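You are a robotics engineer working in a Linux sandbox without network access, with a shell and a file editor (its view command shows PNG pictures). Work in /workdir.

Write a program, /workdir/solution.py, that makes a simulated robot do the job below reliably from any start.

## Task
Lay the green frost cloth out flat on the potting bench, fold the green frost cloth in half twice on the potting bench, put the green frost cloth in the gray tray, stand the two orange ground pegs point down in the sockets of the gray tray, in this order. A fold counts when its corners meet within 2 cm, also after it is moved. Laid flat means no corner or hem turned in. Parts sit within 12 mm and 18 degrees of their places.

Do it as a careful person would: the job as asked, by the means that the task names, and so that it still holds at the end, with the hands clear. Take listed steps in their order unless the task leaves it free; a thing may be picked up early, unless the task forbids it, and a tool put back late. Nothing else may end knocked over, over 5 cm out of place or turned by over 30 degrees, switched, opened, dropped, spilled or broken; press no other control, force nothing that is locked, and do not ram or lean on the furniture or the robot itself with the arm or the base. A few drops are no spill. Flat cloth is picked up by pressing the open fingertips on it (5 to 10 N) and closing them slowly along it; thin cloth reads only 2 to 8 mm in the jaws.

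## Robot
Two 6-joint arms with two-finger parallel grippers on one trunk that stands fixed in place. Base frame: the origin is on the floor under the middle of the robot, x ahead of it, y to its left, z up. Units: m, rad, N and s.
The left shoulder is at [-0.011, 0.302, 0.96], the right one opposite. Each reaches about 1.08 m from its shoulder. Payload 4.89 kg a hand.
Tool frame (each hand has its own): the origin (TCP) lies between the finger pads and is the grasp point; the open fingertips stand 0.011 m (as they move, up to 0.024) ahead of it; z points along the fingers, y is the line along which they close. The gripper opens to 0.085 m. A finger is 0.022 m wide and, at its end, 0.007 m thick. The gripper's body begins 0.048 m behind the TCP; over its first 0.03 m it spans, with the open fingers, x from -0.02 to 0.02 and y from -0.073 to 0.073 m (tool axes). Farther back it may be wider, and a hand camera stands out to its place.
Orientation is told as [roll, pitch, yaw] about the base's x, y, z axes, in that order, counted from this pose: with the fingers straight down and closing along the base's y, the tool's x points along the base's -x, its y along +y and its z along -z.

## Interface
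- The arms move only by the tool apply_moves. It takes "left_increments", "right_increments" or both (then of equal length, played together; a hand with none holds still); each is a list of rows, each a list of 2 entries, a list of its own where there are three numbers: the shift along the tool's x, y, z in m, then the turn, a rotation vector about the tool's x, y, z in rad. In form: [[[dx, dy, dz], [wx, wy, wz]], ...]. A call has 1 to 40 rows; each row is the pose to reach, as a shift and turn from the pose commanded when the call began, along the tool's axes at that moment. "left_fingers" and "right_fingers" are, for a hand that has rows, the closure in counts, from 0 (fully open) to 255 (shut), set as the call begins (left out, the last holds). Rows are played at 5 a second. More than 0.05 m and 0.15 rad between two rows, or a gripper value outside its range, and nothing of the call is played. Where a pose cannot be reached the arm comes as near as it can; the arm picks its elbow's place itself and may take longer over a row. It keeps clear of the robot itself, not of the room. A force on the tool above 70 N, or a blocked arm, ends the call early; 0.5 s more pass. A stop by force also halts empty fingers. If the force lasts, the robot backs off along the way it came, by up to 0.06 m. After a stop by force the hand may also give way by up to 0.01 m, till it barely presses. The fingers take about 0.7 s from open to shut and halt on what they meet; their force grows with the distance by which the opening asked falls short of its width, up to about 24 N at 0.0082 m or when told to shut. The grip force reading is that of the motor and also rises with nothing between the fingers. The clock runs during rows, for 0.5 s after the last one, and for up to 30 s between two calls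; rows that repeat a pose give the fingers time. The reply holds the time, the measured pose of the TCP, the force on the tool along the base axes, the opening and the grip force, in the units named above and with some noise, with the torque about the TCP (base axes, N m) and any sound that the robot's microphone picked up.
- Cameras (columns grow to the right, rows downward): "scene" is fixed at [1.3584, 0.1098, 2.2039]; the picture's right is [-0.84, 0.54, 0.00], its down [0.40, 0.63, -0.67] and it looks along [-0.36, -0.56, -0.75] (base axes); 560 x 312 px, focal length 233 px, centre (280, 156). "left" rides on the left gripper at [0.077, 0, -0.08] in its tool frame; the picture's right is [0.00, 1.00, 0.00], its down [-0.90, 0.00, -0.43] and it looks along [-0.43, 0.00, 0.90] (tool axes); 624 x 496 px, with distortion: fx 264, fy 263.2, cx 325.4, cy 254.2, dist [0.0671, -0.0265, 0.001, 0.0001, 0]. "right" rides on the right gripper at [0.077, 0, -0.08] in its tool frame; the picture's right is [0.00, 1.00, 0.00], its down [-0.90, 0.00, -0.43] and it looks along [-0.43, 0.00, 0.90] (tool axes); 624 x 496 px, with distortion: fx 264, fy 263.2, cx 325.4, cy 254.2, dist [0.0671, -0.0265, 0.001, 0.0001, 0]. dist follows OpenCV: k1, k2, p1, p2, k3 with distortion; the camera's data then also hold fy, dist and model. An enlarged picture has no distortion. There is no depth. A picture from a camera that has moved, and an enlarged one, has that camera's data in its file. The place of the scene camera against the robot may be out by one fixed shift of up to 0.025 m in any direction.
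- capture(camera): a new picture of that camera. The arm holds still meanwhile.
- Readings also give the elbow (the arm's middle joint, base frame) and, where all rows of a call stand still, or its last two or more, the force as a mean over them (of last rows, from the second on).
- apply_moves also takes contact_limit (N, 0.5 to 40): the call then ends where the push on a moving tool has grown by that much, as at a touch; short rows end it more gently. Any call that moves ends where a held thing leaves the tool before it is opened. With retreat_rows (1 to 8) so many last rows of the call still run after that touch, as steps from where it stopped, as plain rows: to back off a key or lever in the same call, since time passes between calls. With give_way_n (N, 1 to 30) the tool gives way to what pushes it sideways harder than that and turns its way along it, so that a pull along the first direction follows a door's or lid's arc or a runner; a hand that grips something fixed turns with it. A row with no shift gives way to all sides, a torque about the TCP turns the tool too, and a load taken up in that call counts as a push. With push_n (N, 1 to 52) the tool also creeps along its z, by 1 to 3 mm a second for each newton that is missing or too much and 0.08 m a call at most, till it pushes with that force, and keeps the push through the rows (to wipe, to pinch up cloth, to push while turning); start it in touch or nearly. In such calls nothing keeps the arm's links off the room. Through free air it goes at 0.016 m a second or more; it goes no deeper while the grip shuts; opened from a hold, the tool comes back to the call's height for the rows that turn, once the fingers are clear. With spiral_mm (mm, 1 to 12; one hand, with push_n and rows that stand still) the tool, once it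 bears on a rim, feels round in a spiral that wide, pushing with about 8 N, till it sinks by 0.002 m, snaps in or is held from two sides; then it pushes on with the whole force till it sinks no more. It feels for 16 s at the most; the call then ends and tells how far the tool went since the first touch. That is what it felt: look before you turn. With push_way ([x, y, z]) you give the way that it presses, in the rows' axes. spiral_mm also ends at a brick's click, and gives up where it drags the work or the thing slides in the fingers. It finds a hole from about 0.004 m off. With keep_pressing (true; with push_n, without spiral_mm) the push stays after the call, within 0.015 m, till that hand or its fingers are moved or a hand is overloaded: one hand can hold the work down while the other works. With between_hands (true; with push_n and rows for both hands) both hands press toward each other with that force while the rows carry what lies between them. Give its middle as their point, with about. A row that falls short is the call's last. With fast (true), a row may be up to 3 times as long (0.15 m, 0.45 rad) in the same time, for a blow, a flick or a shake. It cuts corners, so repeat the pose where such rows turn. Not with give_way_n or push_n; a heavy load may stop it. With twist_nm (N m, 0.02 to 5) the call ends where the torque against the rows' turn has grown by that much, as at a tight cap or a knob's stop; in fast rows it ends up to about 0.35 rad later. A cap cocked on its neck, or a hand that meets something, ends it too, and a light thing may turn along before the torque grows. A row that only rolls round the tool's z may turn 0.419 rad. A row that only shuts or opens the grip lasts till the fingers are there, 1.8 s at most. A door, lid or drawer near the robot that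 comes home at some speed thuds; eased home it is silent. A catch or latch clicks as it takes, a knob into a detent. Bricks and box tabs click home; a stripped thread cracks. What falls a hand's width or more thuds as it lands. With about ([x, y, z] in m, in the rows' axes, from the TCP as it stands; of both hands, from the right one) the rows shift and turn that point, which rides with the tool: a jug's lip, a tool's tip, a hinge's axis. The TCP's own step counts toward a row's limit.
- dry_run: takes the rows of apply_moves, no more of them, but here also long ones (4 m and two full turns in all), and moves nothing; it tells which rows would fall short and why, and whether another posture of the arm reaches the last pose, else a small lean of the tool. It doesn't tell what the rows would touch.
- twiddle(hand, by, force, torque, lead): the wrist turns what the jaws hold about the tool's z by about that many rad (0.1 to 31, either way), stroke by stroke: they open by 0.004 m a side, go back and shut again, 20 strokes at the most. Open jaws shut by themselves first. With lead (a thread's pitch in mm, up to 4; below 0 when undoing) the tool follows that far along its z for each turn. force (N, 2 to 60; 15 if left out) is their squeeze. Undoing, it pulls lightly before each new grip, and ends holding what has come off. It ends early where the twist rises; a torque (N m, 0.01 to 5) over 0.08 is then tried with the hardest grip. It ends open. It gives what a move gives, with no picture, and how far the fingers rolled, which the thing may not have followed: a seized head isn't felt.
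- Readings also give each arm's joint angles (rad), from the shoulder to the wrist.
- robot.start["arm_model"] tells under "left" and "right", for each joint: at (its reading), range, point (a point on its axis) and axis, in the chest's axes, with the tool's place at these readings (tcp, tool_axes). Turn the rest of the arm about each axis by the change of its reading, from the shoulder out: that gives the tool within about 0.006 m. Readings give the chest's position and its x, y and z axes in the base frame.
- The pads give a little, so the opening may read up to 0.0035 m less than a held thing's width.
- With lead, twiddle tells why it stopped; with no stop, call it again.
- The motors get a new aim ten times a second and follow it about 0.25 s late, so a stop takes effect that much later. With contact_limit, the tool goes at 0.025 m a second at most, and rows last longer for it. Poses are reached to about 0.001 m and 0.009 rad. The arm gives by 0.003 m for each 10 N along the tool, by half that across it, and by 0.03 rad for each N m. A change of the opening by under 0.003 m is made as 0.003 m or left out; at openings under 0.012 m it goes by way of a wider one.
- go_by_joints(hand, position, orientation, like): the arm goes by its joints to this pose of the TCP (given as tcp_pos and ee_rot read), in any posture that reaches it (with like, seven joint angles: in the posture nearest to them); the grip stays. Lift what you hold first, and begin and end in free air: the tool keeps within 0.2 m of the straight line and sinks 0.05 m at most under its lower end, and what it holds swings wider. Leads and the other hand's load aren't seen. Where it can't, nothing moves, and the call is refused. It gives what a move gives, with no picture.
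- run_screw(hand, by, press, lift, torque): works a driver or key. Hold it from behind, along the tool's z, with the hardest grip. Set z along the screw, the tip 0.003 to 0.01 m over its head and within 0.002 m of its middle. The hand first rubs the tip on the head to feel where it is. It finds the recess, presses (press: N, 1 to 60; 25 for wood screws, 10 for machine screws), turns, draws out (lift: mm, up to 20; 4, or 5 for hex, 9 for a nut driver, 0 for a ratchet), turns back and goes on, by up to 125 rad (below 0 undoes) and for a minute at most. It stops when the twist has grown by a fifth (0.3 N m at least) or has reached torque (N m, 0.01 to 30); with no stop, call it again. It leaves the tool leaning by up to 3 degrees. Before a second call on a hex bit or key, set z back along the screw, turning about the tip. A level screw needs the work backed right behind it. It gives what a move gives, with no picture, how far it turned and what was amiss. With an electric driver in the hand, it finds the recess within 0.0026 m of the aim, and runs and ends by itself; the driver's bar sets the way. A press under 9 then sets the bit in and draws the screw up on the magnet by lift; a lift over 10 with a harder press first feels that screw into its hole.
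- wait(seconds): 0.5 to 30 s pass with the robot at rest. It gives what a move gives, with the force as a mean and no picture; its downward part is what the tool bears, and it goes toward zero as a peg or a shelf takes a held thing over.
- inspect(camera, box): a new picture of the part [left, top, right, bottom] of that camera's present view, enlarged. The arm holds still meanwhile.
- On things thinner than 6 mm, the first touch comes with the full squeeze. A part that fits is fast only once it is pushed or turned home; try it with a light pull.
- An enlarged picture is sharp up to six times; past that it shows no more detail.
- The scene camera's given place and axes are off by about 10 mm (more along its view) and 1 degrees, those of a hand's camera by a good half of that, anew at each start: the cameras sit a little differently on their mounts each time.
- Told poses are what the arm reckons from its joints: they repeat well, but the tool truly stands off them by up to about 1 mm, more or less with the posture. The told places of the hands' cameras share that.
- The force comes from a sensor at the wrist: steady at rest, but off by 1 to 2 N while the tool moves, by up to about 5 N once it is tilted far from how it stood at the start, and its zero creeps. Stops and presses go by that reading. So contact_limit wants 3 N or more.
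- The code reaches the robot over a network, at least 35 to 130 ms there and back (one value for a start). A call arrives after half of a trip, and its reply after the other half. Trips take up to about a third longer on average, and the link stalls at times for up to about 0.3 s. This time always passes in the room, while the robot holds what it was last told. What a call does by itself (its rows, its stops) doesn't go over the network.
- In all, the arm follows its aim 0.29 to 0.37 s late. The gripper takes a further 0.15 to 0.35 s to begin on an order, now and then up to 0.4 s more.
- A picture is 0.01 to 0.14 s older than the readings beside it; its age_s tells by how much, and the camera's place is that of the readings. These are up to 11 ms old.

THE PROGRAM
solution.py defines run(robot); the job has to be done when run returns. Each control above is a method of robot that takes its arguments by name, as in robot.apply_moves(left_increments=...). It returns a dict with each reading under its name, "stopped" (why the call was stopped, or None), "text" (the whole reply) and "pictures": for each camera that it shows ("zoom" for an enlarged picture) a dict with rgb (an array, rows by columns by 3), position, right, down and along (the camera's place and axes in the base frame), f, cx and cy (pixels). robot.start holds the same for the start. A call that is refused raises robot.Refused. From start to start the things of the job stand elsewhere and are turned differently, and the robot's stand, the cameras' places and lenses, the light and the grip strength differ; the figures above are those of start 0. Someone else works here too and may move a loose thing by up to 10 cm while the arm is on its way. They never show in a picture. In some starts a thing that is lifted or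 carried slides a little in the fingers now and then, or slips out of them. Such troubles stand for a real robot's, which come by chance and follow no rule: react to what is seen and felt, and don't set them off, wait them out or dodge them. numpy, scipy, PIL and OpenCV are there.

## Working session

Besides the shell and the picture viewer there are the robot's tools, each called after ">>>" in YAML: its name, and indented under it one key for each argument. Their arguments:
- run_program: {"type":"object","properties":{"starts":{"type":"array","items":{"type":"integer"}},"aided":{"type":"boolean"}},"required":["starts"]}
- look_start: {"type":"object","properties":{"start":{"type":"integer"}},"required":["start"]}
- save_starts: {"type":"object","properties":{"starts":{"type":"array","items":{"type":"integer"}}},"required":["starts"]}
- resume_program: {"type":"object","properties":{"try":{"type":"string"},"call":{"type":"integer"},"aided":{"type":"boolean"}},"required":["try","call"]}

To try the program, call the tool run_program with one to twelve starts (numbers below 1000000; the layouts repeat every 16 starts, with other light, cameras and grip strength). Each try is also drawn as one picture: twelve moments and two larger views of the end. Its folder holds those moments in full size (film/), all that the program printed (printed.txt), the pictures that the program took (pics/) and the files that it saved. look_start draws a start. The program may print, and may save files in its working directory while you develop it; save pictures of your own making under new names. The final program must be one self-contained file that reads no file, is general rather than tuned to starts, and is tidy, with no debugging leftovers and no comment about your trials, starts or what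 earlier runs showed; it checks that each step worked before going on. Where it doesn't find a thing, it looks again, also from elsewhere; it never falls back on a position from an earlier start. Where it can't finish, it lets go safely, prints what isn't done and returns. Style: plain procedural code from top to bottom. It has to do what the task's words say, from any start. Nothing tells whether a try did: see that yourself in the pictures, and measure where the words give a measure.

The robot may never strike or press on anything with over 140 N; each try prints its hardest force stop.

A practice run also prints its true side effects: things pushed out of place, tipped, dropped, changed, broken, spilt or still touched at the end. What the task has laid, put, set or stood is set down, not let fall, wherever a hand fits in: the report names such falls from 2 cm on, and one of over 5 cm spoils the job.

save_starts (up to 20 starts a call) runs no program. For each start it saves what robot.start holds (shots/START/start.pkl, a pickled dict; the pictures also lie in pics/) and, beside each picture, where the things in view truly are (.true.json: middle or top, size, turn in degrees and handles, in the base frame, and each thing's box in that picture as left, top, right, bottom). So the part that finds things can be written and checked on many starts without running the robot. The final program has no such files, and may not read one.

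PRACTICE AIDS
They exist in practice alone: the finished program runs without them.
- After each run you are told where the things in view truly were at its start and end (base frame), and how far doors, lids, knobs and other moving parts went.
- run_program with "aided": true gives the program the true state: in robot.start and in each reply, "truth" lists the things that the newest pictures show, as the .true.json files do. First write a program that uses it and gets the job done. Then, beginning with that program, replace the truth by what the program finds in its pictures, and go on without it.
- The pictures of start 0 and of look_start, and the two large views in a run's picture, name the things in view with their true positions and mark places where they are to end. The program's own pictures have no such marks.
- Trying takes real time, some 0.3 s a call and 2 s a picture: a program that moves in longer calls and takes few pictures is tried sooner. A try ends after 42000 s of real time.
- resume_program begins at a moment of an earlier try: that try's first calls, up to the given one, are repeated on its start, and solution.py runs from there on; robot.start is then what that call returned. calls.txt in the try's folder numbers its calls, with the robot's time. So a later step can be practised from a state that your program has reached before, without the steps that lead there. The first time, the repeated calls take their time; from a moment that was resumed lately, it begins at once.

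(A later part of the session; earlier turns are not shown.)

```bash
cd /workdir; cat dev/fold.py dev/pegs.py dev/main.py dev/dbg.py dev/mk.sh dev/v.sh dev/l.sh
```

```text
# ----------------------------------------------------------------- folding

def laid_corner(hand, spot):
    """The near corner on a hand's side of the cloth that lies under it."""
    view = zoom(hand, spot, 0.06, cell=0.0005)
    line = outline_of(view, green_of(view))
    shown('low', view)
    return spot if line is None else line[np.argmax(line @ [-1, 0.6 if hand == "left" else -0.6])]


def first_fold(line):
    """Hang the flat cloth by its near hem, lay the free half on the bench and the held half back over it."""
    span = take_hem(near_hem(line)) and hang(0.0, LONG - 0.016)
    if not span:
        return False
    x = np.clip(farthest("left", SIDE, 0.17, 0.9) - 0.2, -0.24, -0.215)
    carry(span, [(x - 0.04, SHORT + 0.02, PLUMB)], settle=5)
    carry(span, trailing(x - 0.04, 0.205, SHORT, 0.0), step=0.02)
    carry(span, [(x + 0.205, 0.19, 1.8), (x + 0.205, 0.15, 1.5), (x + 0.15, 0.145, 1.15), (x + 0.1, 0.12, 0.85)], step=0.025, settle=1)
    if not both_hold():
        return False
    left, right = (laid_corner(h, np.array([x, y])) for h, y in zip(HANDS, (SIDE + 0.01, SIDE + 0.01 - LONG)))
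    note('low', left.round(4), right.round(4)); pairs('look')
    across = unit(right - left)
    move(**by_hem((left + right - span * across) / 2, across, span, [(0.045, 0.067, 0.5), (0.02, 0.012, 0.2)]), step=0.02, settle=1)
    note([tips_of(h).round(3) for h in HANDS])
    let_go(*HANDS)
    park("left")
    return True


def second_fold(line):
    """Gather the strip's right end and turn it over onto the left end."""
    near_left, far_left, far_right, near_right = box_of(line)
    start, end = near_right + 0.105 * unit(far_right - near_right), near_left + 0.105 * unit(far_left - near_left)
    length, way = np.linalg.norm(end - start), unit(end - start)
    opening = gather("right", hold_at("right", start, along(heading(far_right - near_right) + np.pi / 2), 2, 0.05, yaw_near=0.0))
    note('grip', opening)
    arc = (0.05, 0.045), (0.1, 0.11), (0.17, 0.16), (0.26, 0.17), (0.33, 0.13), (length - 0.08, 0.07), (length - 0.06, 0.03)
    move(right=[tips_at(start + run * way, height, heading(way) - np.pi / 2, 0.0) for run, height in arc], step=0.025, settle=1)
    note(tips_of('right').round(3))
    let_go("right", opening=0.08)
    return True


def into_tray(line):
    """Gather the packet by its four corners, hang it over the tray and lay it in."""
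    corner, _, opposite, _ = box_of(line)
    size, inward = np.linalg.norm(opposite - corner), unit(opposite - corner)
    park("right")
    tray = find_tray()
    hand = min(HANDS, key=lambda h: np.linalg.norm(tray.middle + (0.11, 0.09) - S.shoulder[h][:2]))
    park(other(hand))
    hold = hold_at(hand, corner, inward, 4, 0.045, yaw_near=bearing_to(hand, corner) - 0.9)
    opening = gather(hand, hold)
    note('grip', hand, opening, hold.yaw, size)
    way = along(tray.yaw + np.arctan2(SHORT / 2, LONG / 2))
    yaw, far, drop = hold.yaw + wrap(heading(way) - heading(inward)), tray.middle + size / 2 * way, size - 0.018
    move(**{hand: [tips_at(corner + run * inward, height, hold.yaw, 0.0) for run, height in ((0.06, 0.06), (0.15, 0.2), (0.18, 0.35))]
            + [tips_at(far + 0.015 * way, 0.35, yaw, 0.0)]}, step=0.035, settle=4)
    spread_of('hung')
    slope = (-0.015, drop + 0.01), (0.03, drop - 0.01), (0.09, drop - 0.045), (0.18, drop - 0.13), (size - 0.062, 0.08), (size - 0.052, 0.035)
    move(**{hand: [tips_at(far - run * way, height, yaw, 0.0) for run, height in slope]}, step=0.02, settle=1)
    let_go(hand, opening=0.05)
    look(hand, tray.middle, 0.17, 'tray', 0.37, 0.02); spread_of('tray')
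    return True


# -------------------------------------------------------------------- pegs

PEG = 0.096


def peg_grip(hand, peg, height, slant=0.6, skew=0.0):
    """The pose that takes a lying peg just under its head, the fingers slanting toward its point."""
    bearing = bearing_to(hand, peg.place)
    yaw = bearing + np.clip(wrap(heading(-peg.way) + skew - bearing), -2.7, 2.7)
    return standing(peg.place - (PEG / 2 - 0.033) * peg.way, height, 0.014, yaw, -slant, 0.0)


def pick_peg(hand, peg):
    """Look at a peg from close by and grip it; tells where its point is and how it slants in the tool, or None."""
    above = eye_pose(hand, (*peg.place, 0.24), peg_grip(hand, peg, 0.0)[3], -0.25)
    move(**{hand: [lift(hand, 0.15), above]}, fingers=counts(0.036), settle=1)
    view = zoom(hand, peg.place, 0.08, 0.025, 0.0006)
    shown('peg', view)
    peg = min(pegs_in(view), key=lambda p: np.linalg.norm(p.place - peg.place), default=None)
    stances = [(slant, skew) for skew in (0.0, 0.2, -0.2, 0.4, -0.4) for slant in (0.6, 0.5, 0.75)] if peg else []
    stance = next((s for s in stances if within_reach(hand, peg_grip(hand, peg, 0.01, *s))
                   and can_go(hand, *(peg_grip(hand, peg, z, *s) for z in (0.09, 0.01)))), None)
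    if stance is None:
        return None
    move(**{hand: [peg_grip(hand, peg, z, *stance) for z in (0.09, 0.06)]})
    move(**{hand: [peg_grip(hand, peg, -0.01, *stance)]}, step=0.01, options={"contact_limit": 4})
    rise(hand, [0.0025, 0.0025])
    grip([hand], 255)
    note('peg grip', hand, stance, peg.place.round(4), peg.way.round(3), 'level %.4f' % (tool(hand)[0][2] - peg_grip(hand, peg, 0.0, *stance)[2]), S.now[hand + "_opening"])
    rise(hand, [0.01, 0.04, 0.08])
    return stance[0] if 0.008 < S.now[hand + "_opening"] < 0.018 else None


def peg_point(slant):
    """Where the point of a peg that is held at a slant is, in the tool's axes."""
    return np.array([-0.007, 0, 0.021]) + 0.071 * np.array([np.cos(slant), 0, np.sin(slant)])


def peg_upright(socket, height, yaw, slant):
    """The pose that has the held peg upright, its point at a height over a socket."""
    return (*(np.array([*socket, height]) - attitude(yaw, np.pi / 2 - slant) @ peg_point(slant)), yaw, np.pi / 2 - slant, 0.0)


def slant_seen(hand, slant):
    """The held peg's slant as the hand's camera shows it, which differs if it has slid round in the fingers."""
    place, axes = tool(hand)
    slants = np.arange(slant - 0.4, 1.7, 0.01)
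    points = place + np.array([[peg_point(s) + [0, y, 0] for y in np.linspace(-0.003, 0.003, 7)] for s in slants]) @ axes.T
    picture = snap(hand); keep('hand', picture['rgb'])
    rgb = cv2.remap(np.ascontiguousarray(picture["rgb"]), project(picture, S.fix[hand], points).astype(np.float32), None, cv2.INTER_LINEAR)
    orange = orange_of(SimpleNamespace(rgb=rgb, shown=1)).max(1)
    seen = slants[np.argmax(orange > max(0.45, (orange[:5].mean() + orange.max()) / 2))]
    note('slant', slant, seen)
    return seen - np.clip(seen - slant, -0.06, 0.06)


def seat_peg(hand, slant, socket):
    """Bring the held peg upright over a socket, lower it till it rests there and let it go."""
    yaws = np.arange(-3, 17) / 10
    spans = np.array([arm_span(hand, np.array(p[:3]), attitude(*p[3:]))[0] for p in (peg_upright(socket, 0.0, y, slant) for y in yaws)])
    yaw = yaws[np.argmin(np.abs(yaws) + 100 * np.maximum(0, np.abs(spans - 0.53) - 0.24))]
    move(**{hand: [lift(hand, 0.2), peg_upright(socket, RIM + 0.08, yaw, slant)]})
    for _ in range(3):
        move(**{hand: [peg_upright(socket, RIM + 0.03, yaw, slant)]}, settle=1)
        if not holds(hand):
            return
        slant = slant_seen(hand, slant)
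        rings = [(merit - 3 * np.linalg.norm(place - socket), *place) for place, merit in rings_in(zoom(hand, socket, 0.06, RIM, 0.0006))
                 if merit > 0.75]
        note('ring', yaw, rings and (np.array(max(rings)[1:]) - socket).round(4))
        socket = np.array(max(rings)[1:]) if rings else socket
        move(**{hand: [peg_upright(socket, RIM + 0.02, yaw, slant)]})
        move(**{hand: [peg_upright(socket, 0.0, yaw, slant)]}, step=0.01, options={"contact_limit": 4})
        place, axes = tool(hand)
        note('seated', (place + axes @ peg_point(slant)).round(4), S.now[hand + "_opening"])
        if (place + axes @ peg_point(slant))[2] < RIM - 0.025:
            break
    grip([hand], counts(0.045))
    move(**{hand: [(*(place - 0.05 * axes[:, 2]),), (None, None, 0.22, None, 0.3)]})


def look_at_kit(sockets, wide):
    """The sockets that are still empty, and the pegs that lie about."""
    park("right")
    middle = np.mean(sockets, axis=0)
    eye, half = ((middle[0] - 0.07, middle[1] - 0.1, 0.55), 0.45) if wide else ((middle[0] - 0.1, middle[1], 0.36), 0.24)
    move(left=[lift("left", 0.2), eye_pose("left", eye, 0.0, -0.1)], fingers=0, settle=1)
    picture = enlarged("left", middle, half, 0.025)
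    heads = [orange_of(top_view(picture, S.fix["left"], socket, 0.016, 0.1, 0.001)) for socket in sockets]
    view = top_view(picture, S.fix["left"], middle, half, 0.025, 0.001); shown('kit', view)
    note('heads', [(head > 0.5).mean().round(2) for head in heads])
    return [socket for socket, head in zip(sockets, heads) if (head > 0.5).mean() < 0.12], pegs_in(view)


def stand_pegs():
    park("right")
    sockets, pegs = find_tray().sockets, True
    for _ in range(9):
        empty, pegs = look_at_kit(sockets, wide=not pegs)
        if not empty:
            return
        if pegs:
            peg = max(pegs, key=lambda p: p.place[1])
            hand = max(HANDS, key=lambda h: (h == "left") + 2 * all(
                arm_span(h, np.array(pose[:3]), attitude(*pose[3:]))[0] < 0.8 and clearance({h: pose, other(h): parked(other(h))}) > 0.2
                for pose in (peg_grip(h, peg, 0.0), peg_grip(h, peg, 0.15))))
            park(other(hand))
            slant = pick_peg(hand, peg)
            if slant is not None:
                seat_peg(hand, slant, empty[0])
    raise Unfinished("the pegs do not both stand in the sockets")


def run(robot):
    boot(robot); D.t0 = S.now['time']; D.cap = 280
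    try:
        line = lay_flat()
        note('FLAT')
        if first_fold(line):
            line = overview(); pairs('F1')
            box = box_of(line); note('box', box.round(3).tolist())
            for p in box[[0, 3]]: look('right', p + [0.02, 0], 0.05, 'c1', 0.17)
            if abs(np.linalg.norm(box[0] - box[3]) - LONG) < 0.04 and area_of(line) < 0.6 * SHORT * LONG:
                second_fold(line)
                line = overview(); spread_of('F2'); note('box', box_of(line).round(3).tolist())
                look('right', box_of(line)[0] + [0.02, -0.02], 0.06, 'c2', 0.17)
                into_tray(line)
                stand_pegs()
                spread_of('end')
    except Unfinished as e:
        note('UNFINISHED', e)


# ---- development hooks
import os, re, time, pickle
T0 = time.time(); D = SimpleNamespace(k=0, truth=None)
N = int((re.findall(r'start(\d+)', os.getcwd()) or ['7'])[-1])
np.set_printoptions(suppress=True, linewidth=200)
def note(*a):
    with open('log.txt', 'a') as f: print('%5.0f' % S.now['time'], *a, file=f)
_act = act
def act(name, **args):
    r = _act(name, **args)
    for x in r.get('truth') or []:
        if x['name'] == 'green frost cloth': D.truth = x
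    if r.get('stopped') and 'as much as was asked' not in r['stopped']: note('  STOP', r['stopped'][:110])
    D.text = r.get('text', '')
    return r
_move = move
def move(*a, **k):
    ok = _move(*a, **k)
    if not ok and not S.now['stopped']: note('  SHORT', {h: (tool(h)[0].round(2), np.array(k[h][-1])) for h in HANDS if h in k}, [l for l in D.text.split('\n') if 'row' in l or 'reach' in l][:2])
    return ok
def ks():
    return np.array([to_bench(p) for p in D.truth['own_corners']])
def truth(tag=''):
    if D.truth: note(tag, 'open', D.truth['lies_open'], str((ks()*1000).round().astype(int).tolist()).replace(' ', ''))
def keep(tag, rgb):
    D.k += 1; cv2.imwrite('%02d_%s.jpg' % (D.k, tag), rgb[..., ::-1], [cv2.IMWRITE_JPEG_QUALITY, 90])
def shown(tag, view, line=None, marks=()):
    im = view.rgb.copy(); c = lambda p: tuple(((np.array(p[:2])-view.corner)/view.cell).round().astype(int))
    if D.truth:
        for i, q in enumerate(ks()): cv2.circle(im, c(q), 7, (255, 255, 0), 2)
    for q in marks: cv2.drawMarker(im, c(q), (255, 0, 0), cv2.MARKER_CROSS, 16, 2)
    if tag.startswith('over'): im = im[40:-40, 20:-110]; truth(tag)
    keep(tag, im.transpose(1, 0, 2)[::-1, ::-1].copy())
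def scene(tag, z=0.15, half=0.42):
    c = S.robot.start['pictures'].get('scene') or S.robot.capture(camera='scene')['pictures']['scene']
    d = S.origin + S.axes @ [-0.08, -0.42, z] - c['position']; Dz = d @ c['along']
    u = c['cx'] + c['f']*(d @ c['right'])/Dz; v = c['cy'] + c['f']*(d @ c['down'])/Dz; s = c['f']*half/Dz
    keep(tag, act('inspect', camera='scene', box=[int(max(0, u-1.1*s)), int(max(0, v-s)), int(min(560, u+1.1*s)), int(min(312, v+s))])['pictures']['zoom']['rgb']); truth(tag)
def boot(robot, fresh=False):
    """survey once per start number, cached for resumed runs"""
    f = '/workdir/dev/cal/%d.pkl' % N
    if os.path.exists(f) and not fresh:
        c = pickle.load(open(f, 'rb')); S.robot = robot; S.now = robot.start if 'left_tcp_pos' in robot.start else robot.wait(seconds=0.5)
        S.lens, S.fix, S.mount = c['lens'], c['fix'], c['mount']; set_frame(c['origin'], c['yaw'])
    else:
        if 'left' not in robot.start.get('pictures', {}):
            robot.start['pictures'] = {h: robot.capture(camera=h)['pictures'][h] for h in HANDS + ('scene',)}
        wake(robot); survey(); cache()
def cache():
    note('frame', S.origin.round(4), np.degrees(heading(S.axes[:, 0])).round(2))
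    os.makedirs('/workdir/dev/cal', exist_ok=True)
    pickle.dump(dict(lens=S.lens, fix=S.fix, mount=S.mount, origin=S.origin, yaw=heading(S.axes[:, 0])), open('/workdir/dev/cal/%d.pkl' % N, 'wb'))
def exp():
    n = int(open('/workdir/dev/exp.txt').read()); open('/workdir/dev/exp.txt', 'w').write(str(n+1)); return n
def tips(hand, i=None):
    act('inspect', camera=hand, box=[255, 265, 395, 376])
    K = ks() - tool(hand)[0]; near = np.argsort(np.linalg.norm(K, axis=1))[:2]
    note(hand, 'open', S.now[hand+'_opening'], {int(i): (K[i]*1000).round().astype(int).tolist() for i in near if np.linalg.norm(K[i]) < 0.08})
def scene2(tag, p, half):
    c = S.scenecam = getattr(S, 'scenecam', None) or S.robot.start['pictures'].get('scene') or S.robot.capture(camera='scene')['pictures']['scene']
    d = S.origin + S.axes @ p - c['position']; Dz = d @ c['along']
    u = c['cx'] + c['f']*(d @ c['right'])/Dz; v = c['cy'] + c['f']*(d @ c['down'])/Dz; s = c['f']*half/Dz
    keep(tag, act('inspect', camera='scene', box=[int(max(0, u-s)), int(max(0, v-s)), int(min(560, u+s)), int(min(312, v+s))])['pictures']['zoom']['rgb']); truth(tag)
def near(hand):
    if not D.truth: return ''
    K = np.linalg.norm(ks() - tool(hand)[0], axis=1); return 'k%d %.0f' % (K.argmin(), K.min()*1000)
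def pairs(tag):
    if not D.truth: return
    K = ks(); note(tag, 'K', str((K*1000).round().astype(int).tolist()).replace(' ', ''), 'd', (np.linalg.norm(K-np.roll(K, -1, 0), axis=1)*1000).round())
def look(hand, p, half=0.06, tag='z', h=0.17, z=0.002):
    move(**{hand: [lift(hand, 0.12), eye_pose(hand, (p[0], p[1], h), 0.0, -0.2)]}, fingers=0, settle=1)
    v = zoom(hand, p[:2], half, z, cell=half / 150); shown(tag, v); return v
def spread_of(tag):
    if not D.truth: return
    K = ks(); note(tag, 'K', str((K*1000).round().astype(int).tolist()).replace(' ', ''), 'max3 %.0f max2 %.0f' % (cdist(K, K).max()*1000, cdist(K[:, :2], K[:, :2]).max()*1000))
#!/bin/sh
cd /workdir; cat dev/core.py dev/dbg.py $(for x in "$@"; do echo dev/$x.py; done) > solution.py; python3 -m py_compile solution.py
#!/bin/sh
# v.sh RUNGLOB pattern cols height : equal-height montage
cd /workdir; python3 - "$@" <<'P'
import sys, glob, re, os, cv2, numpy as np
run, pat, cols, H = sys.argv[1], sys.argv[2], int(sys.argv[3]), int(sys.argv[4])
ds = sorted(glob.glob('runs/%s_start*' % run), key=lambda d: (d[:8], int(re.search(r'start(\d+)', d).group(1))))
if len(sys.argv) > 5: ds = [d for d in ds if re.search(r'start(\d+)', d).group(1) in sys.argv[5].split(',')]
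rows = []
for d in ds:
    ims = []
    for f in sorted(glob.glob(d+'/*.jpg')):
        if re.search(pat, os.path.basename(f)):
            im = cv2.imread(f); im = cv2.resize(im, (im.shape[1]*H//im.shape[0], H), interpolation=cv2.INTER_AREA)
            cv2.putText(im, d[5:8]+'/'+f.split('_start')[1][:-4], (3, 13), 0, 0.42, (0, 255, 255), 1); ims.append(im)
    rows.append(ims)
if cols < 0: rows = [sum(rows, [])]; cols = -cols
rows = [np.hstack(r[i:i+cols]) for r in rows for i in range(0, len(r), cols)]
W = max(r.shape[1] for r in rows)
out = np.vstack([np.pad(r, ((0, 0), (0, W-r.shape[1]), (0, 0))) for r in rows]); cv2.imwrite('dev/m.png', out); print(out.shape)
P
#!/bin/sh
# l.sh RUN starts... : compact logs
r=$1; shift; for s in "$@"; do echo == $s; grep -v -E "fix|frame" /workdir/runs/${r}_start$s/log.txt | sed -E 's/np.float64//g; s/array//g; s/, dtype=object//g; s/ +/ /g; s/out of reach, approached as far as the arm can//; s/, /,/g' | grep -v -E "${X:-^ZZ}" | cut -c1-${W:-150}; done
```

>>> resume_program:
  try: "054_start5"
  call: 21
  aided: true

```text
start 5: the program ran to its end; ended at 45 s after 9 calls; force stops 0; side effects: frost cloth is still touched; picture: runs/055_start5/film.png
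truly, at the start (base frame, m): green frost cloth middle [0.781, -0.205, 0.826], its own corners [[0.776, -0.092, 0.801], [0.669, -0.17, 0.813], [0.824, -0.338, 0.801], [0.79, -0.154, 0.869]], 18% lying open; potting bench top [1.16, 0.36, 0.8], turned -90.0 degrees; gray tray top [0.914, 0.2, 0.817], turned -90.0 degrees; orange ground peg middle [0.687, 0.268, 0.82], turned 180.0 degrees; orange ground peg middle [0.687, 0.132, 0.82], turned 0.0 degrees; frost kit board middle [0.862, 0.2, 0.806], turned -90.0 degrees
truly, at the end (base frame, m): green frost cloth middle [0.856, -0.201, 0.844], its own corners [[0.779, -0.007, 0.81], [0.705, -0.144, 0.801], [0.953, -0.345, 0.944], [0.995, -0.256, 0.807]], 31% lying open; gray tray top [0.914, 0.2, 0.817], turned -90.0 degrees; orange ground peg middle [0.687, 0.268, 0.82], turned 180.0 degrees; orange ground peg middle [0.687, 0.132, 0.82], turned 0.0 degrees; frost kit board middle [0.862, 0.2, 0.806], turned -90.0 degrees; gray tray middle [0.901, 0.2, 0.838], turned -90.0 degrees; small spray bottle middle [0.97, -0.585, 0.912], turned 110.0 degrees
```

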